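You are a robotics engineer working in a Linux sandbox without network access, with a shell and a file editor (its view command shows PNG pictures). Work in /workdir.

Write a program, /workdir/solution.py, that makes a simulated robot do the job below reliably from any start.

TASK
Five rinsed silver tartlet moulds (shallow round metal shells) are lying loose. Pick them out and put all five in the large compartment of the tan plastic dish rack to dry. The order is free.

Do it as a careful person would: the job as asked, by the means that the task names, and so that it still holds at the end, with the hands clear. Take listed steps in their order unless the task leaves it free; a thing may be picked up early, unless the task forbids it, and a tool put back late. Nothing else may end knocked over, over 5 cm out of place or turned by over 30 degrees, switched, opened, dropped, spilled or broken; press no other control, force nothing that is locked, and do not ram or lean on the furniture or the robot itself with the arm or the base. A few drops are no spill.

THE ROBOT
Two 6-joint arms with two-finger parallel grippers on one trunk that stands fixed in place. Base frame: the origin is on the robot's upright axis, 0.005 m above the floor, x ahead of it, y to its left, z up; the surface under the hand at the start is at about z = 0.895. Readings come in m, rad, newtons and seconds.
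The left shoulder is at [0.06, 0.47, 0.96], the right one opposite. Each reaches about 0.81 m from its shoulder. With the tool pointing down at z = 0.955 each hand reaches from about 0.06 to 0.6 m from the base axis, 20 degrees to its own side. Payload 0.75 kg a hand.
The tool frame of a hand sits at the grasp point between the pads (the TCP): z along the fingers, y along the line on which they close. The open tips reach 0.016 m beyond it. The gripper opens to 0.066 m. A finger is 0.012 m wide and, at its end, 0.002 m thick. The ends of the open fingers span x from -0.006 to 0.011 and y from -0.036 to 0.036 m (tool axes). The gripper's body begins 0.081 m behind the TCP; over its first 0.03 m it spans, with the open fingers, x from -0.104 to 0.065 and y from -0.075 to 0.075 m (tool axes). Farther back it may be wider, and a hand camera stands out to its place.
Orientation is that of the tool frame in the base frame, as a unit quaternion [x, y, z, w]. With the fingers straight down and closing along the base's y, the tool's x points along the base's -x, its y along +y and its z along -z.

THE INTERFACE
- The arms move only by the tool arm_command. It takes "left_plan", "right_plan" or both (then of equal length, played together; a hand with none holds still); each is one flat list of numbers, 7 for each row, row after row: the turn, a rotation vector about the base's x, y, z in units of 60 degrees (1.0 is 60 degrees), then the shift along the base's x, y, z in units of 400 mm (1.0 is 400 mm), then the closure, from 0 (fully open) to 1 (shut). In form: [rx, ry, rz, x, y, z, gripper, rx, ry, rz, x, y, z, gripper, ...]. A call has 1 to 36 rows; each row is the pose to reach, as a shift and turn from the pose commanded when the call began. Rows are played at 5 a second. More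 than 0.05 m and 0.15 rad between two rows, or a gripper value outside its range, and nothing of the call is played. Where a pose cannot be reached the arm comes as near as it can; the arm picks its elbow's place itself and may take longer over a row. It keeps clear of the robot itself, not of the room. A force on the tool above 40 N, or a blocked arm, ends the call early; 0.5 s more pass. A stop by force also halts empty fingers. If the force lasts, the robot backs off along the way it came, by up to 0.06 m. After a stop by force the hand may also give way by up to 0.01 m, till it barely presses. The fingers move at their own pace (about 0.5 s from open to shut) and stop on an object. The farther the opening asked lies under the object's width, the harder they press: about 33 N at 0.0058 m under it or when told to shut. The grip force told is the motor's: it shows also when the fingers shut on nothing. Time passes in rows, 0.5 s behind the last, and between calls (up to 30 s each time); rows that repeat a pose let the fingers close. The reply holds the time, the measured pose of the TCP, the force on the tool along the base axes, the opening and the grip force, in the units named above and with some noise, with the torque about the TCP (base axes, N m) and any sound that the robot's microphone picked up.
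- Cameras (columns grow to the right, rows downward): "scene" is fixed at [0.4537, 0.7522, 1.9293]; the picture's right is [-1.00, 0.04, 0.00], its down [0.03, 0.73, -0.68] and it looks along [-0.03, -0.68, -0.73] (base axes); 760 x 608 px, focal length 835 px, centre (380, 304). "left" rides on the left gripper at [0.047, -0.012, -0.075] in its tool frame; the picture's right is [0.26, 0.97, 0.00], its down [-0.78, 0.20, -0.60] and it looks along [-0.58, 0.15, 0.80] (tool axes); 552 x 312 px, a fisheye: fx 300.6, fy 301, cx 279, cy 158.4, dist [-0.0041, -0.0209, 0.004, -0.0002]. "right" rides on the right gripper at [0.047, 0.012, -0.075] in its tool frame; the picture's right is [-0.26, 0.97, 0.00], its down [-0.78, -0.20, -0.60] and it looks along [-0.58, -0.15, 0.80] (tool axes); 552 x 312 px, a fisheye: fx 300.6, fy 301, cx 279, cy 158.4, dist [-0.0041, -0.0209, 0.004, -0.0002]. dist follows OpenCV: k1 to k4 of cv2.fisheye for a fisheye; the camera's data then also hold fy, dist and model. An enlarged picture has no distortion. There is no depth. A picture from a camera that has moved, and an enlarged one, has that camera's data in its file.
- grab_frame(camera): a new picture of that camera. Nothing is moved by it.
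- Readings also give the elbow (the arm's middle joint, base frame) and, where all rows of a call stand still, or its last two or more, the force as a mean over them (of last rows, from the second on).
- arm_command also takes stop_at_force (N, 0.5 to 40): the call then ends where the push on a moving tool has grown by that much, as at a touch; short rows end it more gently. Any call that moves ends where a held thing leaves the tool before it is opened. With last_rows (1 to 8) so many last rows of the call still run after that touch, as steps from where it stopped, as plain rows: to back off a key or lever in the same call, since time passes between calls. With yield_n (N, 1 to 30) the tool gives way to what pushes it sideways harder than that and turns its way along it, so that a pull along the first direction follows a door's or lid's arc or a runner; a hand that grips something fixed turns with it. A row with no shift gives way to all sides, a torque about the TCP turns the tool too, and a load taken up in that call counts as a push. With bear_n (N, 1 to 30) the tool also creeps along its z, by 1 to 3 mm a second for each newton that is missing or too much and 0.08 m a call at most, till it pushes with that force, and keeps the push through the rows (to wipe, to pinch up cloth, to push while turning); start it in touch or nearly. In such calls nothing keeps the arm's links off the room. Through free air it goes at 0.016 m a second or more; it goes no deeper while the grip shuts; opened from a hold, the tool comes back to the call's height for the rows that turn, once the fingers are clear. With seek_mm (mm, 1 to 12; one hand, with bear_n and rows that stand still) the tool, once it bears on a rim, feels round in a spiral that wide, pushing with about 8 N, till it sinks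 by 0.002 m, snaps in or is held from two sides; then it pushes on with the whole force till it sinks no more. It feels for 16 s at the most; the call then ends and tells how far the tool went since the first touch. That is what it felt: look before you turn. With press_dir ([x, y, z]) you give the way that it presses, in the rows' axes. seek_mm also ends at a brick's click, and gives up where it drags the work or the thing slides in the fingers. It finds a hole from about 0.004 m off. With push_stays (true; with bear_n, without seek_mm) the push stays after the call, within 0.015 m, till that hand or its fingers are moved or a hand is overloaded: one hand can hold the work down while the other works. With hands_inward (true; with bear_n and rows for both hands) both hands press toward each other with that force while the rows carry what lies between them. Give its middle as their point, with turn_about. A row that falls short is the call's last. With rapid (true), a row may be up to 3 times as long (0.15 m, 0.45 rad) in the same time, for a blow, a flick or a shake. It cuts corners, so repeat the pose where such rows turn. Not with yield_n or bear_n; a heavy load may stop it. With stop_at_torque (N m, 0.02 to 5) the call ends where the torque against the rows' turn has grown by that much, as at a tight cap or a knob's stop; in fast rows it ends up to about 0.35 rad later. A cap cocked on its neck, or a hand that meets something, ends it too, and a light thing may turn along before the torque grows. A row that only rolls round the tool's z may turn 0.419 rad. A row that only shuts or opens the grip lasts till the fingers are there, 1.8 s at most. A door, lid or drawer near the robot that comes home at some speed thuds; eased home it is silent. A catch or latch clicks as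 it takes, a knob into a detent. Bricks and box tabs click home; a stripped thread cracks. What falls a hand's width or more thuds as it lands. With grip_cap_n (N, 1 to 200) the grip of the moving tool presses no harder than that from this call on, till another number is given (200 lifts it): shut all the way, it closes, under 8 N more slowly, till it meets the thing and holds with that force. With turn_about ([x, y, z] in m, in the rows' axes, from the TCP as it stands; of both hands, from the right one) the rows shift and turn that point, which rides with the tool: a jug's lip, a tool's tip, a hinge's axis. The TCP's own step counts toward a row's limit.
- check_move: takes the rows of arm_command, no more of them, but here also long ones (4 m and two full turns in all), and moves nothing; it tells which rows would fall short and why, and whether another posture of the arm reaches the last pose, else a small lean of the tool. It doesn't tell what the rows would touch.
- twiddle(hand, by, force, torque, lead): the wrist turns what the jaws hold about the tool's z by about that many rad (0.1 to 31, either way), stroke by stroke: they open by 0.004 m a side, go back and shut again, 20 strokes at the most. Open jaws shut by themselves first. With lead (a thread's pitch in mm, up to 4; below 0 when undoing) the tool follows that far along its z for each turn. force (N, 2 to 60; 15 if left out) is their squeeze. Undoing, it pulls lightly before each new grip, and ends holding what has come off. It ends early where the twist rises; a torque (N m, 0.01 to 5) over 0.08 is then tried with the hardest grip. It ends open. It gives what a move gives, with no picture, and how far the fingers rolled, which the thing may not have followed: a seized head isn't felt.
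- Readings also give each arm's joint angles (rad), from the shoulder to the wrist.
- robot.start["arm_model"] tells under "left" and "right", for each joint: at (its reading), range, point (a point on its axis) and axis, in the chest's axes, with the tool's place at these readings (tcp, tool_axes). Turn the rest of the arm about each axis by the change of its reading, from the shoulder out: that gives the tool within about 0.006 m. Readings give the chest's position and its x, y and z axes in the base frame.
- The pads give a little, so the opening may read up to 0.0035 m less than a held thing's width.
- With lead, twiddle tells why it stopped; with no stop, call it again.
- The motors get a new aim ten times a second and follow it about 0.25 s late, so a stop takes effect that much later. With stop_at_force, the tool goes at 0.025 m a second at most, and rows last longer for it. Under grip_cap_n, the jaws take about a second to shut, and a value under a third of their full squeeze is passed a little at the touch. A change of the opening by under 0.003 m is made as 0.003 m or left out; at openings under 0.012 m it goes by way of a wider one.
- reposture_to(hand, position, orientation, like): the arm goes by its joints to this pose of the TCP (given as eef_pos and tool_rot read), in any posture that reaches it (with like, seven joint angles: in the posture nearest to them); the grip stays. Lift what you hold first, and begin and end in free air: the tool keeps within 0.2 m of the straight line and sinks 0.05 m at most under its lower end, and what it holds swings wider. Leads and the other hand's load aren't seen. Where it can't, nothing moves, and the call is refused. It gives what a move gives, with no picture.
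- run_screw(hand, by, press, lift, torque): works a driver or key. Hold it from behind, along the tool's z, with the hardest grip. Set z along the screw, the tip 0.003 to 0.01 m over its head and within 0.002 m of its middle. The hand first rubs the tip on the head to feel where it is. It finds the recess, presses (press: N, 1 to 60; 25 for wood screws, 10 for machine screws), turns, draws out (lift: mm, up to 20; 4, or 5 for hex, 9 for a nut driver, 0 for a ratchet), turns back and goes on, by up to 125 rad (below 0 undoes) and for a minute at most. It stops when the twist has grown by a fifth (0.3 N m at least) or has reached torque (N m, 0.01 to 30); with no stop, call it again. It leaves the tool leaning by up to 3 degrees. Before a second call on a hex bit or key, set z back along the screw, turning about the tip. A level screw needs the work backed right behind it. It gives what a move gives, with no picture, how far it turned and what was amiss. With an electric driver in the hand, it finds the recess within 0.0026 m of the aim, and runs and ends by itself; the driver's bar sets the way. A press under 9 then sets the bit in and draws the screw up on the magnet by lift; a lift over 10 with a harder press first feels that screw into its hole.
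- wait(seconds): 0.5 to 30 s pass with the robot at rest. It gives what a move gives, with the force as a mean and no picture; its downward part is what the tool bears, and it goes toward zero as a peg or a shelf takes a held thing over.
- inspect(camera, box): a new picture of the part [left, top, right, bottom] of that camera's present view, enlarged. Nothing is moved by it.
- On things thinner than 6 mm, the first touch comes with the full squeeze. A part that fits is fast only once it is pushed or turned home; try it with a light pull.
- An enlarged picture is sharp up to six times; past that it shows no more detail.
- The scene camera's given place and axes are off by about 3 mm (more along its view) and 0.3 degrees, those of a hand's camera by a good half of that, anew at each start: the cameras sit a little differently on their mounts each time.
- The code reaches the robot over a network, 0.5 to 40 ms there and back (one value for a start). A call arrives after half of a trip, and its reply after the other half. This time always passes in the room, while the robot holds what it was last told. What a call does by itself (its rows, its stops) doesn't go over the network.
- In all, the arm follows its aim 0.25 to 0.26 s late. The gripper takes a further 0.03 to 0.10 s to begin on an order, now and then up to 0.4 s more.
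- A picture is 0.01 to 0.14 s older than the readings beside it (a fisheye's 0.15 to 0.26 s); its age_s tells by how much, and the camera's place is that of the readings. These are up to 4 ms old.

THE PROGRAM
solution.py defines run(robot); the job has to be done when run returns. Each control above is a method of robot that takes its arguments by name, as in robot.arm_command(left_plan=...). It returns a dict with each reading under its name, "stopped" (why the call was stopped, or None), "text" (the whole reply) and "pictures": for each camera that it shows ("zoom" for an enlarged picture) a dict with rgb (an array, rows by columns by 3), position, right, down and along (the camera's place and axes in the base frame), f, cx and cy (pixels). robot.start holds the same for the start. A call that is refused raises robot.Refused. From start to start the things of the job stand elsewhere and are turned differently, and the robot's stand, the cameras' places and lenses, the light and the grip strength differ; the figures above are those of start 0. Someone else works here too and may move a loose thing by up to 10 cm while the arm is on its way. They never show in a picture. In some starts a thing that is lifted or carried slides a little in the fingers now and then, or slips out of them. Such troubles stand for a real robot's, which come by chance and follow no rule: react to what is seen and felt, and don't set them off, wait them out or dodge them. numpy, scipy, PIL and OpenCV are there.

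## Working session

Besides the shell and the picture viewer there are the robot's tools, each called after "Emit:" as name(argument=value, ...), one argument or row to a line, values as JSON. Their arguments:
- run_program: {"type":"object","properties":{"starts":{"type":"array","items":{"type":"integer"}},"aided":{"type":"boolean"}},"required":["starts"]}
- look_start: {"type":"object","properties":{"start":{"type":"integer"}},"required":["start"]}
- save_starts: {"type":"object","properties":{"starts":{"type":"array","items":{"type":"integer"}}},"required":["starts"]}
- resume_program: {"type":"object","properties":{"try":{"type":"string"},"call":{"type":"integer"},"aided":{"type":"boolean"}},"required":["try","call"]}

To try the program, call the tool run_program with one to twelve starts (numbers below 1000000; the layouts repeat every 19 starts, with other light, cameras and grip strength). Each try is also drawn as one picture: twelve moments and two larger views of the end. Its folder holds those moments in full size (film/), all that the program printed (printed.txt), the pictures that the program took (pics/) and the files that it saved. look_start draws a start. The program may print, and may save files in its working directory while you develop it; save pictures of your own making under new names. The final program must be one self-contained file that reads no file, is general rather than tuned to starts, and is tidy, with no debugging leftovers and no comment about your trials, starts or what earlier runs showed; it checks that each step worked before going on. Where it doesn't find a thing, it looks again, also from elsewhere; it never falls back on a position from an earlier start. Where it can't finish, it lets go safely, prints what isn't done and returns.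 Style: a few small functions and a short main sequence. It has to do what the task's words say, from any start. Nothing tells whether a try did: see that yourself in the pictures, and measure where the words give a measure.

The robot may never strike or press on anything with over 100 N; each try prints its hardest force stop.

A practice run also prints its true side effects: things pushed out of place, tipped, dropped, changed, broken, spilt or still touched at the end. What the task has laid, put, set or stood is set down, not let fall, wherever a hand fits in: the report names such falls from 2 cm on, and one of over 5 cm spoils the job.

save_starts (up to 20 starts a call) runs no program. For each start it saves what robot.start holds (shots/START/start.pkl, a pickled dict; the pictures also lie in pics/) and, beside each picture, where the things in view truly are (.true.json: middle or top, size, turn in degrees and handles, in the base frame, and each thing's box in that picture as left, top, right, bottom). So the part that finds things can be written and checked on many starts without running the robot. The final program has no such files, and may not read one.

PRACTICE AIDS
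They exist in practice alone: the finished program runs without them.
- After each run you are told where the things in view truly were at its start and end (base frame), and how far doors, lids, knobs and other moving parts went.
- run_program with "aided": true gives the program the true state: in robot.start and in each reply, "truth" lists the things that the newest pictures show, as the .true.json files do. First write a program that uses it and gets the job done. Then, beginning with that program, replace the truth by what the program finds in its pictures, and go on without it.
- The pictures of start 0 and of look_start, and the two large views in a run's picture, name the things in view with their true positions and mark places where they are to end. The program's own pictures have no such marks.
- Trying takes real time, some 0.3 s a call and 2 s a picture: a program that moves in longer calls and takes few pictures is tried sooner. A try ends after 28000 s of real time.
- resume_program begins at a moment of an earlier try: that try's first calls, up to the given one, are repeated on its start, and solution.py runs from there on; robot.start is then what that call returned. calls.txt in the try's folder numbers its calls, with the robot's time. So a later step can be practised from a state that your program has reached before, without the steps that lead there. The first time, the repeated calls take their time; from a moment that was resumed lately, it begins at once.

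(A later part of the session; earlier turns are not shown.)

```bash
cd /workdir && cat core.py
```

```text
"""Put five tartlet moulds side by side on the ribs of the dish rack's large compartment.

A mould is wider than the jaws, so it is pinched by its sloping wall with the tool leaning along
that wall. A hand that cannot reach the mould's spot in the rack passes it to the other hand.
A pose is [x, y, z, heading, lean]. A mould's place is the middle of its rim.
"""
from collections import namedtuple

import cv2
import numpy as np
from numpy.linalg import norm
from scipy.ndimage import map_coordinates
from scipy.spatial.transform import Rotation

COUNT = 5
COUNTER = 0.90                              # a first guess at its height; the hand cameras correct it
UP = np.array([0.0, 0.0, 1.0])
FLAT = np.array([1.0, 1.0, 0.0])
SIDES, RIM, BASE, DEPTH = 14, 0.047, 0.0322, 0.024      # the mould's radii and height
WALL = np.radians(31)                       # slope of its wall, from upright
RACK_HEIGHT, RIB_HEIGHT = 0.078, 0.040      # above the counter
SHOULDER = {"left": np.array([0.06, 0.47, 0.96]), "right": np.array([0.06, -0.47, 0.96])}
PARKED = {"left": np.array([0.26, 0.33, 1.10, -0.6, 0]), "right": np.array([0.12, -0.22, 1.10, 1.3, 0])}
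UPPER_ARM, FOREARM, TOOL = 0.306, 0.300, 0.200
EASY_STRETCH, FULL_STRETCH = 0.572, 0.595   # shoulder to wrist; a straight arm's friction reads as a large force
FULL_OPEN, AJAR, SHUT = 0.066, 0.020, 0.0
EMPTY = 0.0006                              # jaws that shut farther than this hold nothing
AMPLE = 0.02                                # clearance beyond which more is no better
FAINT, CLEAR = 0.28, 0.48                   # scores of an outline that may be there, and of one that is

Mould = namedtuple("Mould", "place axis score")
Rack = namedtuple("Rack", "place axes score")   # middle of its rim; x points to the small compartment
Choice = namedtuple("Choice", "merit pose")
Grip = namedtuple("Grip", "hand side")          # side: which way the tool leans
GRIPS = [Grip(hand, side) for hand in SHOULDER for side in (1, -1)]


class Setback(Exception):
    """A step did not work; the job goes on from a fresh look."""


# ---------------------------------------------------------------- shapes

def unit(v):
    return v / norm(v, axis=-1, keepdims=True)


def turn(rotvec):
    return Rotation.from_rotvec(rotvec).as_matrix()


def lattice(*axes):
    return np.stack(np.meshgrid(*axes), -1).reshape(-1, len(axes))


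def ring(radius, z, per_side):
    """The outline of the mould's wall at one height: rows of a point and its tangent."""
    corners = radius * np.exp(2j * np.pi * np.arange(SIDES + 1) / SIDES)
    sides = np.repeat(np.diff(corners), per_side)
    points = np.repeat(corners[:-1], per_side) + sides * np.tile((np.arange(per_side) + 0.5) / per_side, SIDES)
    return np.array([(p.real, p.imag, z, t.real, t.imag, 0) for p, t in zip(points, sides / abs(sides))])


def line(start, end, z):
    start, end = np.array([*start, z]), np.array([*end, z])
    n = int(norm(end - start) / 0.002)
    return np.column_stack([np.linspace(start, end, n), np.tile(unit(end - start), (n, 1))])


def oblong(x, y, corner=0.025):
    return np.vstack([side for s in (-1, 1) for side in (line((s * x, corner - y), (s * x, y - corner), 0),
                                                         line((corner - x, s * y), (x - corner, s * y), 0))])


def posed(outline, axes, place=np.zeros(3)):
    """An outline at one pose or at each of many."""
    points, tangents = (part @ np.swapaxes(axes, -1, -2) for part in (outline[:, :3], outline[:, 3:]))
    return np.concatenate([place[..., None, :] + points, tangents], -1)


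MOULD = np.vstack([ring(RIM, 0, 6), ring(BASE, -0.0198, 4), ring(BASE - 0.001, -DEPTH, 4)])
ON_RIM, ON_FLOOR, ON_FOOT = (MOULD[:, 2] == z for z in np.unique(MOULD[:, 2])[::-1])
RACK = np.vstack([oblong(0.183, 0.163), oblong(0.173, 0.153), line((0.073, -0.14), (0.073, 0.14), -0.011)]
                 + [line((-0.15, y), (0.05, y), RIB_HEIGHT - RACK_HEIGHT) for y in 0.056 - 0.028 * np.arange(7)])
# Boxes in the rack's frame that the hand keeps out of.
RACK_SOLIDS = np.array([
    [(-0.180, -0.160, -0.1), (-0.168, 0.160, 0)],       # front wall
    [(-0.180, 0.148, -0.1), (0.180, 0.160, 0)],         # side walls
    [(-0.180, -0.160, -0.1), (0.180, -0.148, 0)],
    [(0.071, -0.160, -0.1), (0.180, 0.160, 0)],         # small compartment
    [(0.085, -0.140, -0.1), (0.165, 0.140, 0.045)],     # what stands in it
    [(-0.040, -0.600, -0.1), (0.400, -0.170, 0.3)],     # the microwave beside it
])
# Where a mould lies level on the ribs, in the rack's frame.
RIB_SPOTS = lattice(np.linspace(0.017, -0.118, 46), np.linspace(0.046, -0.098, 49), [RIB_HEIGHT + DEPTH - RACK_HEIGHT])
# Places on the drainboard and on the ribs that the hand cameras search, in the rack's frame.
LOOKOUTS = np.vstack([lattice([-0.17, -0.07, 0.03, 0.13], [0.23, 0.31], [DEPTH - RACK_HEIGHT]),
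                      lattice([-0.10, 0], [0.04, -0.07], RIB_SPOTS[:1, 2])])
# Corners of the shut +y finger and points on the gripper's rail and cameras, in the tool frame.
FINGER = np.vstack([lattice(x, y, [z]) for x, y, z in (
    ((-0.006, 0.007), (0, 0.003), 0.016), ((-0.009, 0.010), (0, 0.008), 0.0), ((-0.012, 0.014), (0.001, 0.016), -0.02),
    ((-0.016, 0.020), (0.003, 0.028), -0.04), ((-0.016, 0.020), (0.003, 0.030), -0.075))])
BODY = np.vstack([lattice(np.linspace(-0.035, 0.035, 4), np.linspace(-0.075, 0.075, 9), [-0.081]),
                  lattice(np.linspace(-0.11, 0.068, 10), [-0.025, 0, 0.025], [-0.075])])


def fingers(opening):
    return [(FINGER + [0, opening / 2, 0]) * [1, side, 1] for side in (1, -1)]


def in_rack_frame(rack, points):
    return (points - rack.place) @ rack.axes


def from_rack_frame(rack, points):
    return rack.place + points @ rack.axes.T


def beside_rack(rack, points):
    """How far points lie outside the rack's walls, seen from above, and which way."""
    local = in_rack_frame(rack, points)
    out = (local - np.clip(local, [-0.155, -0.135, -1], [0.155, 0.135, 1])) @ rack.axes.T + 1e-9
    return norm(out, axis=-1) - 0.025, unit(out)


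def in_compartment(rack, points):
    return (abs(in_rack_frame(rack, points)[..., :2] - [-0.05, 0]) < [0.105, 0.135]).all(-1)


def room_at(points, others):
    """The level distance from each point to the nearest of the others."""
    return np.min([norm((points - other) * FLAT, axis=-1) for other in others] + [np.ones(points.shape[:-1])], axis=0)


# ---------------------------------------------------------------- seeing

def edge_field(image, blur, crest=1):
    """Edges as complex numbers: twice the gradient's angle, and a size near 1 on an edge's crest."""
    dy, dx = np.gradient(cv2.GaussianBlur(np.log(image.astype(np.float32) + 20), (0, 0), blur), axis=(0, 1))
    field = ((dx + 1j * dy) ** 2).mean(-1)
    return field / (cv2.dilate(abs(field), np.ones((crest, crest))) + (0.014 / blur) ** 2)


class View:
    """A picture, with what the fingers or the rack hide in it."""

    def __init__(self, picture, blur, rack=None, blockers=()):
        self.picture, self.rack, self.eye = picture, rack, picture["position"]
        self.axes = np.column_stack([picture[k] for k in ("right", "down", "along")])
        self.edges = edge_field(picture["rgb"], blur, 3)
        self.free = np.pad(np.ones(np.subtract(self.edges.shape, 4), np.uint8), 2)
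        for corners in blockers:
            cv2.fillConvexPoly(self.free, cv2.convexHull(self.pixels(corners).astype(np.int32)), 0)
        self.free = cv2.erode(self.free, np.ones((7, 7))) > 0

    def pixels(self, points):
        cam = self.picture
        x, y, z = np.moveaxis((points - self.eye) @ self.axes, -1, 0)
        scale = 1 / np.maximum(z, 1e-3)
        if cam.get("model") == "fisheye":
            r = np.hypot(x, y) + 1e-9
            angle = np.minimum(np.arctan2(r, z), 1.4)
            scale = angle * np.polyval([*cam["dist"][::-1], 1], angle ** 2) / r
        return np.stack([cam["f"] * x * scale + cam["cx"], cam.get("fy", cam["f"]) * y * scale + cam["cy"]], -1) - 0.5

    def shows(self, points):
        uv = np.clip(self.pixels(points), 0, np.subtract(self.free.shape[::-1], 1)).astype(int)
        shown = self.free[uv[..., 1], uv[..., 0]]
        if self.rack is not None:
            local, eye = in_rack_frame(self.rack, points), in_rack_frame(self.rack, self.eye)
            at_rim = local + (eye - local) * np.maximum(-local[..., 2:], 0) / (eye[2] - local[..., 2:])
            out, out_at_rim = ((abs(p[..., :2]) - [0.178, 0.158]).max(-1) for p in (local, at_rim))
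            shown &= (np.sign(out) * out_at_rim > 0.008) | (local[..., 2] > 0)
        return shown

    def support(self, outline):
        """For each point of an outline, how well an edge runs along it (-1 to 1)."""
        uv = self.pixels(outline[..., :3])
        along = unit(self.pixels(outline[..., :3] + 1e-4 * outline[..., 3:]) - uv + 1e-12) @ [1, -1j]
        return -(map_coordinates(self.edges, [uv[..., 1], uv[..., 0]], order=1) * along ** 2).real

    def sweep(self, outlines, middle, half, step):
        """Slide level outlines over a level grid; give the grid and their support on it."""
        xs, ys = (m + np.arange(-h, h + step, step) for m, h in zip(middle, half))
        grid = lattice(xs, ys, middle[2:]).reshape(len(ys), len(xs), 3)
        total, count = np.zeros((2, len(outlines), len(ys), len(xs)))
        for z in np.unique(outlines[0][:, 2]):
            plane, shown = grid + z * UP, self.shows(grid + z * UP)
            plan = cv2.remap(self.picture["rgb"], self.pixels(plane).astype(np.float32), None, cv2.INTER_LINEAR)
            edges = edge_field(plan, 0.8) * shown
            for i, outline in enumerate(outlines):
                layer = outline[outlines[0][:, 2] == z]
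                across = -(layer[:, 3:5] @ [1, 1j]) ** 2
                cells = np.round(layer[:, :2] / step).astype(int)
                total[i] += gather(edges.real, cells, across.real) + gather(edges.imag, cells, across.imag)
                count[i] += gather(shown, cells, 1)
        n = len(outlines[0])
        return grid, total / np.sqrt(n * np.maximum(count, 0.15 * n))


def gather(image, cells, weights):
    """At each pixel, the weighted sum of the image at these offsets from it."""
    n = abs(cells).max()
    kernel = np.zeros((2 * n + 1, 2 * n + 1), np.float32)
    np.add.at(kernel, tuple(cells.T[::-1] + n), weights)
    return cv2.filter2D(image.astype(np.float32), -1, kernel, borderType=cv2.BORDER_CONSTANT)


def evolve(score, seeds, spread, size):
    """The parameters near the seeds that score best; score takes many sets of them at once."""
    rng = np.random.default_rng(0)
    crowd = np.resize(seeds, (size, len(spread))) + rng.uniform(-1, 1, (size, len(spread))) * spread
    low, high, scores = crowd.min(0) - spread, crowd.max(0) + spread, score(crowd)
    for _ in range(20 + size // 3):
        leaders = crowd[rng.choice(np.argsort(scores)[-size // 5:], size)]
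        steps = leaders - crowd + rng.permutation(crowd) - rng.permutation(crowd)
        trials = np.clip(crowd + rng.uniform(0.2, 0.9, (size, 1)) * steps, low, high)
        trial_scores = score(trials)
        better = trial_scores > scores
        crowd[better], scores[better] = trials[better], trial_scores[better]
    return crowd[scores.argmax()]


def mould_support(view, places, axes):
    """For moulds at many poses: the edge support of each outline point, and whether it is in sight."""
    outlines = posed(MOULD, axes, places)
    rays = (view.eye - places)[:, None] @ axes - MOULD[:, :3]
    at_rim = norm(MOULD[:, :2] - rays[..., :2] * MOULD[:, 2:3] / np.maximum(rays[..., 2:], 1e-3), axis=-1)
    clear = ON_RIM | (ON_FLOOR & (at_rim < RIM - 0.003)) | (ON_FOOT & (at_rim > RIM + 0.003))
    shown = view.shows(outlines[..., :3]) & clear
    return view.support(outlines) * shown, shown


def fit_mould(view, places, axis, spread, size):
    """The best fitting mould near any of these places; spread is the doubt in x, y, z and tilt."""
    upright = Rotation.align_vectors([axis], [UP])[0].as_matrix()

    def axes_of(v):
        return upright @ turn(v[:, 3:] * FLAT) @ turn(v[:, 3:] * UP)

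    def score(v):
        support, shown = mould_support(view, v[:, :3], axes_of(v))
        return (support - 0.25 * shown).sum(-1) - 4 * (norm(v[:, 3:5], axis=1) / spread[3]) ** 2

    best = evolve(score, [[*p, 0, 0, 0] for p in places], np.array([*spread, spread[3], np.pi / SIDES]), size)[None]
    (support,), (shown,) = mould_support(view, best[:, :3], axes_of(best))
    rim, floor = (support[part].sum() / max(shown[part].sum(), 0.25 * part.sum()) for part in (ON_RIM, ON_FLOOR))
    global LAST; LAST=(axes_of(best)[0],rim,floor,shown[ON_RIM].mean(),shown[ON_FLOOR].mean(),score(best)[0])
    return Mould(best[0, :3], axes_of(best)[0, :, 2], min(rim, floor + 0.25) if shown[ON_FLOOR].mean() > 0.25 else rim)


def peaks(grid, scores, n, apart):
    """The n best places that lie apart from each other, each with its score."""
    grid, scores = np.reshape(grid, (-1, 3)), np.ravel(scores).copy()
    for _ in range(n):
        best = grid[scores.argmax()]
        yield best, scores.max()
        scores[norm(grid - best, axis=1) < apart] = -1


def mould_near(view, place, shift, rise):
    """The best fitting upright mould within shift (level) and rise (upward) of a place."""
    sweeps = [view.sweep([MOULD[~ON_FOOT]], place + z * UP, [shift + RIM] * 2, 0.002) for z in np.arange(-rise, rise + 1e-4, 0.003)]
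    grids = np.array([grid for grid, _ in sweeps])
    scores = np.array([score[0] for _, score in sweeps]) * (norm((grids - place) * FLAT, axis=-1) < shift)
    return fit_mould(view, [p for p, _ in peaks(grids, scores, 6, 0.007)], UP, [0.003, 0.003, 0.003, 0.12], 240)


def find_rack(view, counter):
    angles = np.radians(np.arange(-30, 31, 2))
    grid, scores = view.sweep([posed(RACK, turn(a * UP)) for a in angles],
                              np.array([0.55, -0.15, counter + RACK_HEIGHT]), (0.45, 0.8), 0.003)
    k, i, j = np.unravel_index(scores.argmax(), scores.shape)

    def score(v):
        return view.support(posed(RACK[::3], turn(v * UP), grid[i, j] + v * FLAT)).mean(-1)

    best = evolve(score, [[0, 0, angles[k]]], np.array([0.008, 0.016, 0.02]), 120)
    return Rack(grid[i, j] + best * FLAT, turn(best * UP), scores.max())


def find_moulds(view, on_ribs):
    """What may be upright moulds, either on the ribs or on the counter round the rack, best first."""
    middle, half = ([-0.05, 0, RIB_HEIGHT], (0.2, 0.22)) if on_ribs else ([0, 0.1, 0], (0.38, 0.45))
    middle = from_rack_frame(view.rack, middle + (DEPTH - RACK_HEIGHT) * UP)
    grid, scores = view.sweep([MOULD[~ON_FOOT]], middle, half, 0.002)
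    scores *= in_compartment(view.rack, grid) if on_ribs else beside_rack(view.rack, grid)[0] > 0.03
    fits = [(fit_mould(view, [place], UP, [0.002, 0.002, 0, 0.05], 40), score)
            for place, score in peaks(grid, scores, 9, 0.06) if score > FAINT]
    return [mould._replace(score=score) for mould, score in fits if mould.score > 0.33]
< truncated lines 291-387 >
...m(change[:3]) / step, norm(change[3:]) / 0.10)) + 1
        shares = np.concatenate([[0, 0.02, 0.1], np.arange(1, n), [n - 0.25, n]]) / n
        stretch = np.clip(max(norm(wrist_of(self.hand, p)) for p in (self.pose, goal)), EASY_STRETCH, FULL_STRETCH)
        path = [within_reach(self.hand, self.pose + share * change, stretch) for share in shares]
        aims = [self.aim(path[0])]
        for before, pose in zip(path, path[1:]):
            self.ways = np.clip(self.ways + np.sign(joints(self.hand, pose) - joints(self.hand, before))[:3], -1, 1)
            aims.append(self.aim(pose))
        for first in range(0, len(aims) - 1, 36):
            start, start_axes = aims[first]
            self.play([[*Rotation.from_matrix(axes @ start_axes.T).as_rotvec(degrees=True) / 60, *(place - start) / 0.4]
                       for place, axes in aims[first + 1:first + 37]])

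    def land(self, goal):
        """Move slowly down to a pose, and ease off if the hand comes to rest on something above it."""
        self.go(goal, 0.008)
        if self.place[2] > goal[2] + 0.003:
            self.play([[0, 0, 0, 0, 0, (self.place[2] - goal[2]) / 0.4]])

    def set_jaws(self, opening):
        self.opening = opening
        self.play(np.zeros((2, 6)))

    def view(self, rack=None):
        self.read(self.robot.wait(seconds=0.5))     # a picture is older than the readings beside it
        picture = self.robot.grab_frame(camera=self.hand)["pictures"][self.hand]
        return View(picture, 1.6, rack, [self.place + finger @ self.axes.T for finger in fingers(self.width)])

    def travel(self, pose, height):
        self.go(within_reach(self.hand, raised(pose, height)))

    def park(self):
        """Draw the empty hand out of whatever it is in, and out of the scene camera's way."""
        parked = PARKED[self.hand]
        if self.opening == SHUT:
            self.set_jaws(AJAR)
        if norm(self.pose - parked) > 0.1:
            self.travel(backed(self.pose, 0.03), 0)
            self.travel(self.pose, parked[2] - 0.05)
            self.go(parked)

    def held(self):
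        """The mould in the fingers, or None."""
        if self.opening != SHUT:
            return None
        nominal = pinch(np.zeros(3), 0, self.grip.side * WALL)
        axes = self.axes @ tool_axes(nominal).T
        places = self.place - axes @ nominal[:3] + lattice([-0.008, 0, 0.008], [0], [0, 0.008]) @ self.axes.T
        mould = fit_mould(self.view(), places, axes[:, 2], [0.004, 0.004, 0.004, 0.15], 240)
        return mould if mould.score > CLEAR or self.width > EMPTY else None


# ---------------------------------------------------------------- planning

def clearance(pose, rack, others):
    """The hand's least distance from the rack and other moulds on its way in and out."""
    hand = np.vstack([BODY, *fingers(AJAR)])
    points = pose[:3] + np.vstack([hand - back * UP for back in (0, 0.02, 0.04, 0.06)]) @ tool_axes(pose).T
    local = in_rack_frame(rack, points)[:, None]
    gaps = [norm(local - np.clip(local, RACK_SOLIDS[:, 0], RACK_SOLIDS[:, 1]), axis=-1).min() - 0.006]
    for other in others:
        away = points - other
        gaps.append(np.hypot(np.maximum(norm(away[:, :2], axis=1) - RIM, 0), np.maximum(away[:, 2], 0)).min())
    return min(gaps)


def best_pinch(grip, place, rack, others):
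    """The best pose for a grip on a mould; its merit is its clearance, less costs for tilt and stretch."""
    hand, side = grip
    x, y, _ = place - SHOULDER[hand]
    poor_view = side != np.sign(SHOULDER[hand][1])      # the camera sits to one side of the fingers
    options = []
    for swing, extra in np.radians(lattice(np.arange(-180, 181, 10), [0, -6, 6, -12, 12, 16])):
        pose = pinch(place, np.arctan2(y, x) + swing, side * (WALL + extra))
        stretch = norm(wrist_of(hand, raised(pose, rack.place[2] + DEPTH)))
        cost = 0.02 * abs(extra) + 0.12 * extra ** 2 + 0.01 * stretch + 12 * max(stretch - 0.55, 0) ** 2
        options.append(Choice(-cost - 0.004 * poor_view, pose))
    best = Choice(-np.inf, None)
    for merit, pose in sorted(options, key=lambda option: -option.merit):
        if merit + AMPLE > best.merit and reachable(hand, pose):
            gap = min(clearance(pose, rack, others), AMPLE)
            if gap >= 0 and merit + gap > best.merit:
                best = Choice(merit + gap, pose)
    return best


def passing_pinch(grip, place):
    """The pinch on the hand's own side of a mould, which leaves the far side free for the other hand."""
    own = np.sign(SHOULDER[grip.hand][1])
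    return pinch(place, own * (0.35 - np.pi * (grip.side == own)), grip.side * WALL)


def best_put(puts, grip):
    """Merit and grip of the best way to put down a mould that is taken with this grip; passing it on has a cost."""
    return max((put.merit - 0.008 * (last != grip), last) for last, put in puts.items() if last == grip or last.hand != grip.hand)


def free_spots(rack, racked):
    """Spots on the ribs, roomy corners first; a tight one lies as high as the neighbours' rims demand."""
    spots = from_rack_frame(rack, RIB_SPOTS)
    for spot, _ in peaks(spots, room_at(spots, racked) + 0.25 * room_at(spots, [spots.mean(0)]), 25, 0.008):
        yield spot + np.clip((2 * RIM - 0.002 - room_at(spot, racked)) / np.tan(WALL), 0, DEPTH) * UP


def ways_to_put(rack, racked):
    """The roomiest spot that some grip reaches well, and each grip's best pinch there."""
    for rank, spot in enumerate(free_spots(rack, racked)):
        puts = {grip: best_pinch(grip, spot, rack, racked) for grip in GRIPS}
        if max(put.merit for put in puts.values()) > -0.03 - 0.002 * rank:
            return spot, puts
    raise Setback("no hand reaches a free spot in the rack")


# ---------------------------------------------------------------- the job

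class Job:
    def __init__(self, robot):
        self.robot = robot
        self.arms = {hand: Arm(robot, hand) for hand in SHOULDER}
        self.offset, self.offsets = np.zeros(3), []     # from where the scene camera sees to where the hands find
        self.rack = None
        self.stowed = []        # the moulds in the compartment, in the rack's frame
        self.misses = []        # places where a hand has reached in vain

    def racked(self):
        return [from_rack_frame(self.rack, place) for place in self.stowed]

    def note_racked(self, place):
        local = in_rack_frame(self.rack, place)
        self.stowed = [other for other in self.stowed if norm(other - local) > 0.04] + [local]

    def travel_height(self):
        return self.rack.place[2] + DEPTH + 0.03

    def clear_view(self, but=None):
        for arm in self.arms.values():
            if arm is not but:
                arm.park()

    def calibrate(self, seen, found):
        self.offsets.append(self.offset + found - seen)
        change = np.median(self.offsets, axis=0) - self.offset
        self.offset, self.rack = self.offset + change, self.rack._replace(place=self.rack.place + change)

    def scene(self):
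        """A new view of the scene camera; the rack is followed in it."""
        picture = self.robot.grab_frame(camera="scene")["pictures"]["scene"]
        view = View({**picture, "position": picture["position"] + self.offset}, 0.8)
        rack = find_rack(view, COUNTER + self.offset[2])
        if self.rack and norm(rack.place - self.rack.place) < 0.012:
            rack = rack._replace(place=(rack.place + 2 * self.rack.place) / 3)
        view.rack = self.rack = rack if rack.score > CLEAR else self.rack
        if self.rack is None:
            raise Setback("the rack is not in sight")
        return view

    def take_stock(self):
        """Note the moulds that show in the compartment, and give those that may lie loose."""
        view = self.scene()
        for mould in find_moulds(view, on_ribs=True):
            if mould.score > CLEAR:
                self.note_racked(mould.place)
        loose = []
        for place, axis, score in find_moulds(view, on_ribs=False):
            score -= 0.12 * sum(norm(place - miss) < 0.025 for miss in self.misses)
            likely = len(self.stowed) < COUNT and room_at(in_rack_frame(self.rack, place), LOOKOUTS) < 0.09
            if score > (FAINT if likely else 0.6):
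                loose.append(Mould(place, axis, score))
        return loose

    def search(self):
        """Look for missing moulds with the hand cameras; give the first loose one that shows."""
        for place in from_rack_frame(self.rack, LOOKOUTS):
            above = np.array([*place[:2], self.travel_height()])
            pinches = {grip: best_pinch(grip, above, self.rack, []) for grip in GRIPS}
            grip = max(pinches, key=lambda grip: pinches[grip].merit)
            if pinches[grip].pose is None or len(self.stowed) >= COUNT:
                continue
            arm = self.arms[grip.hand]
            self.clear_view(but=arm)
            arm.opening = FULL_OPEN
            arm.travel(pinches[grip].pose, above[2] + 0.03)
            mould = mould_near(arm.view(self.rack), place, 0.08, 0.024)
            if mould.score > CLEAR and in_compartment(self.rack, mould.place):
                self.note_racked(mould.place)
            elif mould.score > CLEAR:
                self.clear_view()
                return [mould]
        return []

    def choose(self, loose):
        """The grip, the place and the pinch for the loose mould that is easiest to bring into the rack."""
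        _, puts = ways_to_put(self.rack, self.racked())
        plans = []
        for mould in loose:
            others = [other.place for other in loose if other is not mould]
            for grip in GRIPS:
                merit, pose = best_pinch(grip, mould.place, self.rack, others)
                plans.append((merit + best_put(puts, grip)[0] + 0.2 * min(mould.score, CLEAR), grip, mould.place, pose))
        merit, *plan = max(plans, key=lambda plan: plan[0])
        if merit == -np.inf:
            self.misses += [mould.place for mould in loose]
            raise Setback("no loose mould is within reach")
        return plan

    def grasp(self, grip, place, pose):
        """Close in on a mould by the hand's camera and pinch its wall; give the place where it was found."""
        arm = self.arms[grip.hand]
        arm.opening, arm.grip = AJAR, grip
        arm.travel(backed(pose, 0.06), self.travel_height())
        for back, shift, rise in ((0.06, 0.035, 0.024), (0.03, 0.012, 0.009)):
            arm.go(backed(pose, back), 0.012)
            mould = mould_near(arm.view(self.rack), place, shift, rise)
            if mould.score < CLEAR:
                raise Setback(f"the {arm.hand} hand does not find the mould")
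            place, pose = mould.place, pinch(mould.place, *pose[3:], mould.axis)
        arm.land(pose)
        arm.set_jaws(SHUT)
        if arm.width < EMPTY:
            arm.set_jaws(AJAR)
            raise Setback(f"the {arm.hand} hand shut on nothing")
        return place

    def pick(self, grip, place, pose):
        arm = self.arms[grip.hand]
        self.misses.append(place)
        found = self.grasp(grip, place, pose)
        self.misses.pop()
        gap, outward = beside_rack(self.rack, place)
        self.calibrate(place, found)
        arm.go(shifted(arm.pose, 0.035 * UP + np.clip(RIM + 0.022 - gap, 0, 0.022) * outward), 0.008)
        arm.travel(arm.pose, self.travel_height())

    def carry(self, arm, pose):
        """Bring the held mould over a pose, round what stands in the small compartment."""
        behind = in_rack_frame(self.rack, arm.place)[0] + 0.03
        if behind > 0 and not in_compartment(self.rack, arm.place):
            arm.travel(shifted(arm.pose, -behind * self.rack.axes[:, 0]), self.travel_height())
        arm.travel(pose, self.travel_height())

    def pass_over(self, giver, grip):
        place = from_rack_frame(self.rack, np.array([-0.13, np.clip(-self.rack.place[1], -0.05, 0.28), DEPTH + 0.03]))
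        self.carry(giver, passing_pinch(giver.grip, place))
        mould = giver.held()
        if mould is None:
            raise Setback("the mould has slipped out")
        self.grasp(grip, mould.place, passing_pinch(grip, mould.place))
        giver.park()

    def put(self, arm, spot, pose):
        local = in_rack_frame(self.rack, spot)
        self.carry(arm, pose)
        arm.travel(pose, self.travel_height() - 0.015)
        view, mould = self.scene(), arm.held()
        if mould is None:
            raise Setback("the mould has slipped out")
        if norm(from_rack_frame(self.rack, local) - spot) > 0.02:
            raise Setback("the rack has been moved")
        spot, error = from_rack_frame(self.rack, local), reading_error(view, mould)
        sag = BASE * norm(mould.axis[:2]) + DEPTH * (mould.axis[2] - 1)
        pose = shifted(arm.pose, spot + error + sag * UP - mould.place)
        arm.go(shifted(pose, 0.03 * UP), 0.012)
        arm.land(pose)
        arm.set_jaws(AJAR)
        arm.go(backed(arm.pose, 0.035), 0.008)
        mould = mould_near(arm.view(self.rack), spot + error, 0.02, 0.012)
        if mould.score < CLEAR:
            raise Setback("the mould is not seen where it was set down")
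        self.note_racked(mould.place - error)

    def deliver(self, arm):
        """Put the held mould into the rack, or pass it to the hand that is better placed for that."""
        self.scene()
        if arm.place[2] < self.travel_height() - 0.015:
            arm.travel(arm.pose, self.travel_height())
        spot, puts = ways_to_put(self.rack, self.racked())
        _, grip = best_put(puts, arm.grip)
        if grip == arm.grip:
            self.put(arm, spot, puts[grip].pose)
        else:
            self.pass_over(arm, grip)

    def holder(self):
        return next((arm for arm in self.arms.values() if arm.held()), None)

    def step(self):
        """Do whatever comes next; tell whether there was anything to do."""
        holder = self.holder()
        self.clear_view(but=holder)
        if holder:
            self.deliver(holder)
            return True
        loose = self.take_stock()
        if not loose and len(self.stowed) < COUNT:
            loose = self.search()
        if loose:
            self.pick(*self.choose(loose))
        return bool(loose)


def reading_error(view, mould):
    """How far the arm's readings put a held mould beside the line on which the scene camera sees it."""
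    seen = fit_mould(view, mould.place + lattice(*[[-0.012, 0, 0.012]] * 2, [0]), mould.axis, [0.006, 0.006, 0, 0.05], 180)
    error, sight = mould.place - seen.place, unit(seen.place - view.eye)
    return (error - error @ sight * sight) * (seen.score > 0.38)


def run(robot):
    job = Job(robot)
    for _ in range(40):
        try:
            if not job.step():
                break
        except (Setback, robot.Refused) as setback:
            print(setback)
    job.clear_view()
```

```bash
cd /workdir && cat wrap.py; cat summ.py; cat build.sh; cat dev.py; cat ed.py
```

```text
# ======================================================= development wrapper
import pickle as _pk, traceback as _tb, time as _tm
_LOG=[]; _S={'truth':None}
def _mm(v): return np.round(np.asarray(v)*1000).astype(int).tolist()
def _moulds(): return [t for t in (_S['truth'] or []) if t['name']=='tartlet mould']
def _cmp(m):
    s=f'{_mm(m.place)} sc {m.score:.2f} tilt {np.degrees(np.arccos(np.clip(m.axis[2],-1,1))):.0f}'
    if _moulds():
        c=m.place-0.012*m.axis; t=min(_moulds(),key=lambda t:norm(c-t['centre']))
        s+=f" err {_mm(c-t['centre'])} ttilt {t['tilt']}"
    return s
class _R:
    def __init__(s,r): s.r=r; s.start=r.start; s.Refused=r.Refused; s.n=0
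    def __getattr__(s,name):
        def f(**kw):
            s.n+=1; _S['n']=s.n
            rep=getattr(s.r,name)(**kw)
            if name in('grab_frame','inspect'):
                _S['truth']=rep.get('truth')
                if _S['truth'] and kw['camera']=='scene':
                    now=[(t['name'][:4],np.array(t.get('centre',t.get('top'))),t.get('tilt')) for t in _S['truth'] if t['name']=='tartlet mould' or (t['name']=='dish rack' and 'top' in t)]
                    ch=[(n,_mm(p),tl) for n,p,tl in now if 'was' in _S and p[2]<.985 and min([norm(p-q) for m,q,_ in _S['was'] if m==n]+[9])>0.003]
                    _S['was']=_S.get('was',[])+now
                    if ch: print(f'   #{s.n} TRUE changed',ch)
                for t in _S['truth'] or []:
                    if t['name']=='dish rack' and 'top' in t: _S['rack']=t
                pic=list(rep['pictures'].values())[0]
                _LOG.append(dict(n=s.n,cam=kw['camera'],kind=name,pic={k:v for k,v in pic.items() if k!='rgb'},truth=rep.get('truth'),by=[f.name for f in _tb.extract_stack()[-7:-1]],last=_S.get('last')))
            elif name in('arm_command','wait'):
                _S['last']={k:v for k,v in rep.items() if k not in('pictures','truth','text')}
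                ex=[l for l in rep['text'].split('\n') if not l.startswith(('time','left_','right_','chest','stops so far')) and 'joints allow' not in l]
                _S['F']=max(_S.get('F',0),*(norm(rep[h+'_ft_force']) for h in('left','right')))
                if ex: print(f'   #{s.n}',ex)
            return rep
        return f
def _wrap(owner,name,after):
    g=owner[name] if isinstance(owner,dict) else getattr(owner,name)
    def f(*a,**k):
        r=g(*a,**k); r2=after(r,*a,**k); return r if r2 is None else r2
    if isinstance(owner,dict): owner[name]=f
    else: setattr(owner,name,f)
_wrap(globals(),'mould_near',lambda m,*a,**k:print(f"   #{_S['n']} near",_cmp(m)))
_wrap(Arm,'held',lambda m,arm:print(f"   #{_S['n']} held",_cmp(m),'tool',_mm((m.place-arm.place)@arm.axes),'w',arm.width) if m else None)
_wrap(globals(),'reading_error',lambda e,v,m:print(f"   #{_S['n']} reading_error",_mm(e),np.round(LAST[1:5],2)))
_wrap(Job,'scene',lambda v,job:_LOG[-1].update(rack=tuple(job.rack),offset=job.offset))
def _fr(r,view,counter):
    s=f"   #{_S['n']} rack {_mm(r.place)} {r.score:.2f}"
    if 'rack' in _S:
        t=_S['rack']; a=np.radians(t['yaw']+90); s+=f" err {_mm(r.place-np.array(t['top'])-[.04*np.cos(a),.04*np.sin(a),.074])}"
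    print(s)
_wrap(globals(),'find_rack',_fr)
def _pre(owner,name,before):
    g=getattr(owner,name)
    def f(*a,**k): before(*a,**k); return g(*a,**k)
    setattr(owner,name,f)
_pre(Job,'put',lambda job,arm,spot,pose:print(f"#{_S['n']} PUT",arm.hand,_mm(in_rack_frame(job.rack,spot)),np.round(np.degrees(pose[3:]))))
_pre(Job,'pass_over',lambda job,a,side:print(f"#{_S['n']} PASS",a.hand,side))
def _go(r,arm,goal,step=0.024):
    e=arm.place-goal[:3]
    if norm(e)>(0.005 if step<0.01 else 0.012): print(f"   #{_S['n']} go err",_mm(e),step)
_wrap(Arm,'go',_go)
_wrap(Job,'choose',lambda r,job,loose:print(f"#{_S['n']} CHOOSE",r[0].hand,_mm(r[1]),np.round(np.degrees(r[2][3:]))))
def _stock(loose,job):
    s=f"   #{_S['n']} stock loose {[(*_mm(m.place[:2]),round(float(m.score),2)) for m in loose]} stowed {[_mm(p[:2]) for p in job.stowed]}"
    if _S['truth']:
        T=[np.array(m['centre'])+.012*UP for m in _moulds() if not in_compartment(job.rack,np.array(m['centre']))]; P=[m.place for m in loose]
        miss=[p for p in T if room_at(p,P)>.03]; false=[p for p in P if room_at(p,T)>.03]
        s+=(f" MISS {_mm(miss)}" if miss else '')+(f" FALSE {_mm(false)}" if false else '')
    print(s)
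_wrap(Job,'take_stock',_stock)
_run=run
def run(robot):
    import io,contextlib
    buf=io.StringIO()
    try:
        with contextlib.redirect_stdout(buf): _run(_R(robot))
    except Exception: buf.write(_tb.format_exc()); print('CRASH')
    buf.write(f"maxF {_S.get('F',0):.0f}\n")
    open('log.txt','w').write(buf.getvalue())
    _pk.dump(_LOG,open('log.pkl','wb'))
import sys,glob,re,numpy as np
for d in sorted(glob.glob(f'runs/{sys.argv[1]}_*'),key=lambda d:int(d.split('start')[1])):
    T=open(d+'/log.txt').read().split('\n')
    sc=[float(x) for l in T if ' near ' in l for x in re.findall(r'sc (\S+)',l)]
    hz=[eval(x)[2] for l in T for x in re.findall(r'tool (\[.*?\])',l)]
    ge=[eval(x)[2] for l in T for x in re.findall(r'go err (\[.*?\])',l)]
    print('==',d[5:],'picks',sum('CHOOSE' in l for l in T),'pass',sum('PASS' in l for l in T),'puts',sum('PUT' in l for l in T),'minsc',sorted(sc)[:2],'heldz',min(hz,default=0),max(hz,default=0),'goz',ge,T[-2])
    for i,l in enumerate(T[:-2]):
        if not l.startswith((' ','#')): print('  ',T[i-1].strip()[:110],'->',l[:150])
        elif 'MISS' in l or 'FALSE' in l: print('  ',l.split()[0],l[re.search('MISS|FALSE',l).start():][:100])
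        elif re.match(r"\s+#\d+ \[",l): print(l[:220])
    print('  ',[l for l in T if 'stock' in l][-1].strip()[:150])
#!/bin/bash
cd /workdir; cat core.py wrap.py > solution.py; echo "_HELP=${1:-False}" >> solution.py; python -c "import solution"
import json,numpy as np,cv2,pickle
from PIL import Image
np.set_printoptions(precision=4,suppress=True,linewidth=160)
def load(p):
    p=p[:-4] if p.endswith('.png') else p
    c=json.load(open(p+'.json'))
    for k in ['position','right','down','along','dist']:
        if k in c: c[k]=np.array(c[k],float)
    c['rgb']=np.array(Image.open(p+'.png').convert('RGB'))
    return c
def ray(c,u,v):
    return c['right']*(u-c['cx'])/c['f']+c['down']*(v-c['cy'])/c['f']+c['along']
def hit(c,u,v,z):
    d=ray(c,u,v); return c['position']+d*(z-c['position'][2])/d[2]
def truth(s):
    T={}
    for c in ['scene','left','right']:
        for t in json.load(open(f'/workdir/shots/{s}/pics/000_{c}.true.json'))['things']:
            T[(t['name'],tuple(t.get('centre',t.get('top'))))]=t
    return parse_truth(T.values())
def parse_truth(T):
    M=[np.array(t['centre'])+[0,0,0.012] for t in T if t['name']=='tartlet mould']
    r=[t for t in T if t['name']=='dish rack' and 'top' in t][0]
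    a=np.radians(r['yaw']+90)
    return M,np.array([r['top'][0]+0.04*np.cos(a),r['top'][1]+0.04*np.sin(a),r['top'][2]+0.074,a])
import glob
def shots(run):
    L=pickle.load(open(f'{run}/log.pkl','rb'))
    F=[f for f in sorted(glob.glob(f'{run}/pics/*.png')) if '/000_' not in f]
    assert len(F)==len(L),(run,len(F),len(L))
    for l,f in zip(L,F): l['file']=f; l['run']=run
    return L
def pic_of(l):
    return {**l['pic'],'rgb':np.array(Image.open(l['file']).convert('RGB'))}
class FakeShot:
    def __init__(s,l): s.start=l['last']; s.l=l
    def grab_frame(s,camera): return {'pictures':{camera:pic_of(s.l)}}
def draw(view,outs,scale=2,crop=None):
    im=cv2.resize((255*(view.picture['rgb']/255)**.7).astype(np.uint8),None,fx=scale,fy=scale,interpolation=cv2.INTER_CUBIC)
    for pts,col in outs:
        for q in view.pixels(pts[:,:3]): cv2.circle(im,tuple(np.round((q+.5)*scale-.5).astype(int)),1,col,-1)
    return im if crop is None else im[crop[1]*scale:crop[3]*scale,crop[0]*scale:crop[2]*scale]
def true_rack(l,L):
    from core import Rack,turn,UP
    for k in sorted(L,key=lambda k:abs(k['n']-l['n']+.5)):
        r=[t for t in k['truth'] if t['name']=='dish rack' and 'top' in t]
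        if r:
            r=parse_truth(r)[1]; return Rack(r[:3],turn(r[3]*UP),1)
FakeShot.wait=lambda s,seconds:s.start
import re
class Ed:
    def __init__(s,f='core.py'): s.f=f; s.s=open(f).read()
    def rep(s,a,b,n=1):
        assert s.s.count(a)>=1,a
        assert n!=1 or s.s.count(a)==1,('many',a)
        s.s=s.s.replace(a,b); return s
    def span(s,a,b,new):
        i=s.s.index(a); j=s.s.index(b,i+1) if b else len(s.s); s.s=s.s[:i]+new+s.s[j:]; return s
    def save(s): open(s.f,'w').write(s.s)
```

```bash
cd /workdir && sed -n 288,392p core.py
```

```text
    fits = [(fit_mould(view, [place], UP, [0.002, 0.002, 0, 0.05], 40), score)
            for place, score in peaks(grid, scores, 9, 0.06) if score > FAINT]
    return [mould._replace(score=score) for mould, score in fits if mould.score > 0.33]


# ---------------------------------------------------------------- moving

def tool_axes(pose):
    return Rotation.from_euler("ZX", pose[3:]).as_matrix() * [-1, 1, -1]


def shifted(pose, shift):
    return pose + [*shift, 0, 0]


def backed(pose, distance):
    return shifted(pose, -distance * tool_axes(pose)[:, 2])


def raised(pose, height):
    return shifted(pose, max(height - pose[2], 0) * UP)


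def pinch(place, heading, lean, axis=UP):
    """The pose with the wall of a mould at this place between the pads."""
    at_rim = place - np.sign(lean) * (RIM - 0.002) * unit(np.cross(axis, turn(heading * UP)[:, 0]))
    return backed(np.array([*at_rim, heading, lean]), -0.002)


def wrist_of(hand, pose):
    return backed(pose, TOOL)[:3] - SHOULDER[hand]


def within_reach(hand, pose, stretch=EASY_STRETCH):
    """The pose, drawn level toward the shoulder till the arm is stretched no farther than this."""
    wrist = wrist_of(hand, pose)
    excess = norm(wrist[:2]) - np.sqrt(stretch ** 2 - wrist[2] ** 2)
    return shifted(pose, -max(excess, 0) * unit(wrist * FLAT))


def joints(hand, pose):
    """Waist, shoulder, elbow, and the wrist's twist, bend and roll for a pose, elbow up."""
    def angle(a, b, axis):
        return np.arctan2(np.cross(a, b) @ axis, a @ b)

    wrist, (_, y, z) = wrist_of(hand, pose), tool_axes(pose).T
    elbow = np.arccos(min((wrist @ wrist - UPPER_ARM ** 2 - FOREARM ** 2) / (2 * UPPER_ARM * FOREARM), 1))
    shoulder = np.arccos(unit(wrist)[2]) - np.arctan2(FOREARM * np.sin(elbow), UPPER_ARM + FOREARM * np.cos(elbow))
    side = unit(np.cross(UP, wrist))
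    forearm = turn((shoulder + elbow) * side) @ UP
    hinge = unit(np.cross(forearm, z))
    return np.array([np.arctan2(wrist[1], wrist[0]), shoulder, elbow,
                     angle(side, hinge, forearm), angle(forearm, z, hinge), angle(hinge, y, z)])


def reachable(hand, pose):
    waist, _, _, twist, bend, roll = joints(hand, pose)
    return (0.22 < norm(wrist_of(hand, pose)) < FULL_STRETCH and abs(twist) < 1.5 and 0.25 < bend < 2.0
            and max(abs(roll), abs(pose[3] - waist)) < 2.85)


def friction_lead(hand, pose, ways):
    """Shift and turn by which a command must lead the tool while the first three joints turn these ways."""
    wrist = wrist_of(hand, pose)
    side = unit(np.cross(UP, wrist))
    elbow = turn(joints(hand, pose)[1] * side) @ (UPPER_ARM * UP)
    turns = np.array([0.003 * ways[0] * UP, norm(wrist[:2]) * (0.044 * ways[1] - 0.04) * side, 0.008 * ways[2] * side])
    levers = pose[:3] - SHOULDER[hand] - np.outer([0, 0, 1], elbow)
    return np.cross(turns, levers).sum(0), turns.sum(0)


class Arm:
    def __init__(self, robot, hand):
        self.robot, self.hand = robot, hand
        self.opening, self.grip, self.ways = FULL_OPEN, None, np.zeros(3)
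        self.read(robot.start)

    def read(self, reply):
        self.axes = Rotation.from_quat(reply[self.hand + "_tool_rot"]).as_matrix()
        self.place, self.width = np.array(reply[self.hand + "_eef_pos"]), reply[self.hand + "_width"]
        x, y, _ = self.place - TOOL * self.axes[:, 2] - SHOULDER[self.hand]
        waist = np.arctan2(y, x)
        heading, lean, _ = Rotation.from_matrix(turn(-waist * UP) @ self.axes * [-1, 1, -1]).as_euler("ZXY")
        self.pose = np.array([*self.place, waist + heading, lean])

    def aim(self, pose):
        shift, spin = friction_lead(self.hand, pose, self.ways)
        return pose[:3] + shift, turn(spin) @ tool_axes(pose)

    def play(self, rows):
        plan = [float(v) for row in rows for v in (*row, 1 - self.opening / FULL_OPEN)]
        reply = self.robot.arm_command(**{self.hand + "_plan": plan})
        self.read(reply)
        if reply["stopped"]:
            raise Setback(f"the {self.hand} arm stopped: {reply['stopped']}")

    def go(self, goal, step=0.024):
        """Move straight to a pose, by at most step a row."""
        change = goal - self.pose
        n = int(max(norm(change[:3]) / step, norm(change[3:]) / 0.10)) + 1
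        shares = np.concatenate([[0, 0.02, 0.1], np.arange(1, n), [n - 0.25, n]]) / n
        stretch = np.clip(max(norm(wrist_of(self.hand, p)) for p in (self.pose, goal)), EASY_STRETCH, FULL_STRETCH)
        path = [within_reach(self.hand, self.pose + share * change, stretch) for share in shares]
        aims = [self.aim(path[0])]
        for before, pose in zip(path, path[1:]):
```

```bash
cd /workdir && cat runs/013_start11/log.txt | cut -c1-200 | head -90
```

```text
   #7 rack [486, -384, 978] 0.79 err [-8, -19, -11]
   #7 stock loose [(557, -141, 0.73), (585, -29, 0.71), (451, -131, 0.68), (359, -107, 0.68), (412, -30, 0.66)] stowed []
#7 CHOOSE right [359, -107, 924] [110. -31.]
   #11 near [362, -86, 942] sc 0.72 tilt 5 err [-3, 7, 7] ttilt 0
   #14 near [365, -85, 941] sc 0.71 tilt 5 err [0, 8, 6] ttilt 0
   #20 held [362, -83, 1049] sc 0.61 tilt 5 err [-1, 4, 4] ttilt 3 tool [-1, -33, 21] w 0.0018
   #21 rack [492, -361, 995] 0.79 err [-2, 4, 6]
#21 PUT right [17, -98, -14] [ 72. -31.]
   #24 rack [492, -361, 995] 0.69 err [-2, 4, 6]
   #26 held [511, -456, 1032] sc 0.72 tilt 3 err [1, 5, 3] ttilt 2 tool [-1, -34, 21] w 0.0018
   #26 reading_error [-1, 2, -3] [0.46 0.36 1.   0.54]
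   #32 near [516, -457, 978] sc 0.70 tilt 4 err [4, 4, 3] ttilt 0
   #36 TRUE changed [('tart', [513, -462, 963], 0)]
   #36 rack [491, -361, 995] 0.76 err [-3, 4, 6]
   #36 stock loose [(562, -118, 0.72), (457, -109, 0.71), (590, -6, 0.71), (417, -7, 0.68)] stowed [[18, -98]]
#36 CHOOSE right [457, -109, 941] [ 92. -31.]
   #40 near [460, -109, 943] sc 0.74 tilt 6 err [4, 7, 8] ttilt 0
   #43 near [458, -107, 941] sc 0.72 tilt 6 err [2, 9, 6] ttilt 0
   #49 held [456, -112, 1052] sc 0.63 tilt 3 err [1, 6, 6] ttilt 3 tool [7, -35, 19] w 0.0033
   #50 rack [492, -361, 995] 0.65 err [-2, 4, 6]
#50 PUT right [-118, 46, -14] [-155.  -31.]
   #51 ['right hand out of reach, approached as far as the arm can: row 23 (row 23: joint 5 at its end (1 is at the shoulder); short by 0.006 m and 0.105 rad)']
   #52 ['right hand out of reach, approached as far as the arm can: row 2 (row 2: joint 5 at its end (1 is at the shoulder); short by 0.004 m and 0.105 rad)']
   #52 go err [12, 132, -8] 0.024
   #53 ['right hand out of reach, approached as far as the arm can: row 5 (row 5: joint 5 at its end (1 is at the shoulder); short by 0.003 m and 0.052 rad)']
   #53 go err [10, 117, -3] 0.024
   #54 rack [492, -360, 995] 0.47 err [-2, 5, 6]
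   #56 held [371, -271, 1035] sc 0.74 tilt 3 err [7, 2, 1] ttilt 6 tool [7, -34, 17] w 0.0033
   #56 reading_error [0, 0, 0] [0.21 0.08 1.   0.55]
   #62 near [373, -326, 976] sc 0.68 tilt 3 err [9, -5, 1] ttilt 0
   #64 ['right hand out of reach, approached as far as the arm can: row 3 (row 3: joint 5 at its end (1 is at the shoulder); short by 0.015 m and 0.0 rad)']
   #64 go err [4, 3, -14] 0.024
   #66 TRUE changed [('tart', [508, -461, 963], 0), ('dish', [448, -367, 915], None), ('tart', [364, -321, 963], 0)]
   #66 rack [486, -360, 995] 0.71 err [-2, 4, 6]
   #66 stock loose [(563, -117, 0.74), (591, -6, 0.71), (418, -6, 0.65)] stowed [[-123, 57], [15, -98]]
#66 CHOOSE right [418, -6, 941] [142. -31.]
   #70 near [415, -15, 930] sc 0.72 tilt 4 err [-2, 1, -4] ttilt 0
   #73 near [411, -12, 929] sc 0.72 tilt 5 err [-6, 5, -5] ttilt 0
   #79 held [416, -18, 1051] sc 0.75 tilt 4 err [-3, 2, -4] ttilt 2 tool [7, -34, 18] w 0.0018
   #80 rack [485, -361, 995] 0.67 err [-3, 3, 6]
#80 PUT right [17, 46, -14] [129. -31.]
   #83 rack [485, -361, 995] 0.57 err [-3, 4, 6]
   #85 held [499, -325, 1032] sc 0.72 tilt 3 err [-7, 3, -9] ttilt 3 tool [7, -34, 18] w 0.0018
   #85 reading_error [-6, 7, -8] [0.41 0.18 1.   0.57]
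   #91 near [495, -310, 966] sc 0.72 tilt 2 err [-5, 0, -9] ttilt 0
   #95 TRUE changed [('tart', [501, -310, 963], 0)]
   #95 rack [485, -361, 995] 0.63 err [-3, 3, 6]
   #95 stock loose [(562, -118, 0.73), (590, -6, 0.69)] stowed [[22, 55], [-120, 57], [17, -98]]
#95 CHOOSE right [562, -118, 941] [ 85. -31.]
   #99 near [566, -120, 941] sc 0.63 tilt 5 err [6, 7, 6] ttilt 0
   #102 near [564, -117, 940] sc 0.60 tilt 5 err [3, 9, 5] ttilt 0
   #108 held [561, -120, 1050] sc 0.51 tilt 3 err [0, 6, 4] ttilt 3 tool [2, -36, 21] w 0.0042
   #109 rack [630, 267, 995] 0.41 err [142, 631, 6]
#109 PUT right [-118, -98, -14] [-20. -31.]
   #113 rack [486, -361, 995] 0.60 err [-2, 4, 6]
   #115 held [374, -465, 1036] sc 0.59 tilt 3 err [9, -2, 6] ttilt 7 tool [2, -36, 20] w 0.0042
   #115 reading_error [0, 0, 0] [0.18 0.14 1.   0.5 ]
   #121 near [380, -469, 981] sc 0.66 tilt 5 err [12, -6, 6] ttilt 0
   #125 TRUE changed [('tart', [502, -463, 963], 0), ('dish', [443, -368, 915], None), ('tart', [498, -312, 963], 0), ('tart', [361, -320, 963], 0), ('tart', [368, -464, 963], 0)]
   #125 rack [482, -362, 995] 0.62 err [-1, 4, 6]
   #125 stock loose [(591, -6, 0.69)] stowed [[19, 56], [-122, 55], [16, -99], [-121, -93]]
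#125 CHOOSE right [591, -6, 941] [131. -43.]
   #129 near [581, -11, 931] sc 0.73 tilt 6 err [-7, 6, -4] ttilt 0
   #132 near [578, -7, 930] sc 0.69 tilt 6 err [-10, 9, -5] ttilt 0
   #138 held [579, -13, 1058] sc 0.54 tilt 11 err [-8, 5, -3] ttilt 15 tool [5, -35, 18] w 0.0036
   #139 rack [629, 266, 994] 0.41 err [146, 632, 5]
#139 PUT right [-49, -20, -14] [ 93. -31.]
   #143 rack [481, -363, 994] 0.58 err [-2, 3, 5]
   #145 held [432, -390, 1035] sc 0.70 tilt 1 err [-1, 3, 1] ttilt 7 tool [5, -35, 20] w 0.0036
   #145 reading_error [-1, 2, -3] [0.5  0.24 1.   0.48]
   #151 near [437, -385, 977] sc 0.81 tilt 5 err [0, 2, 2] ttilt 0
   #155 TRUE changed [('tart', [437, -388, 963], 0)]
   #155 rack [481, -362, 994] 0.53 err [-2, 4, 5]
   #155 stock loose [] stowed [[20, 57], [-48, -18], [-121, 55], [15, -97], [-121, -91]]
maxF 30
```

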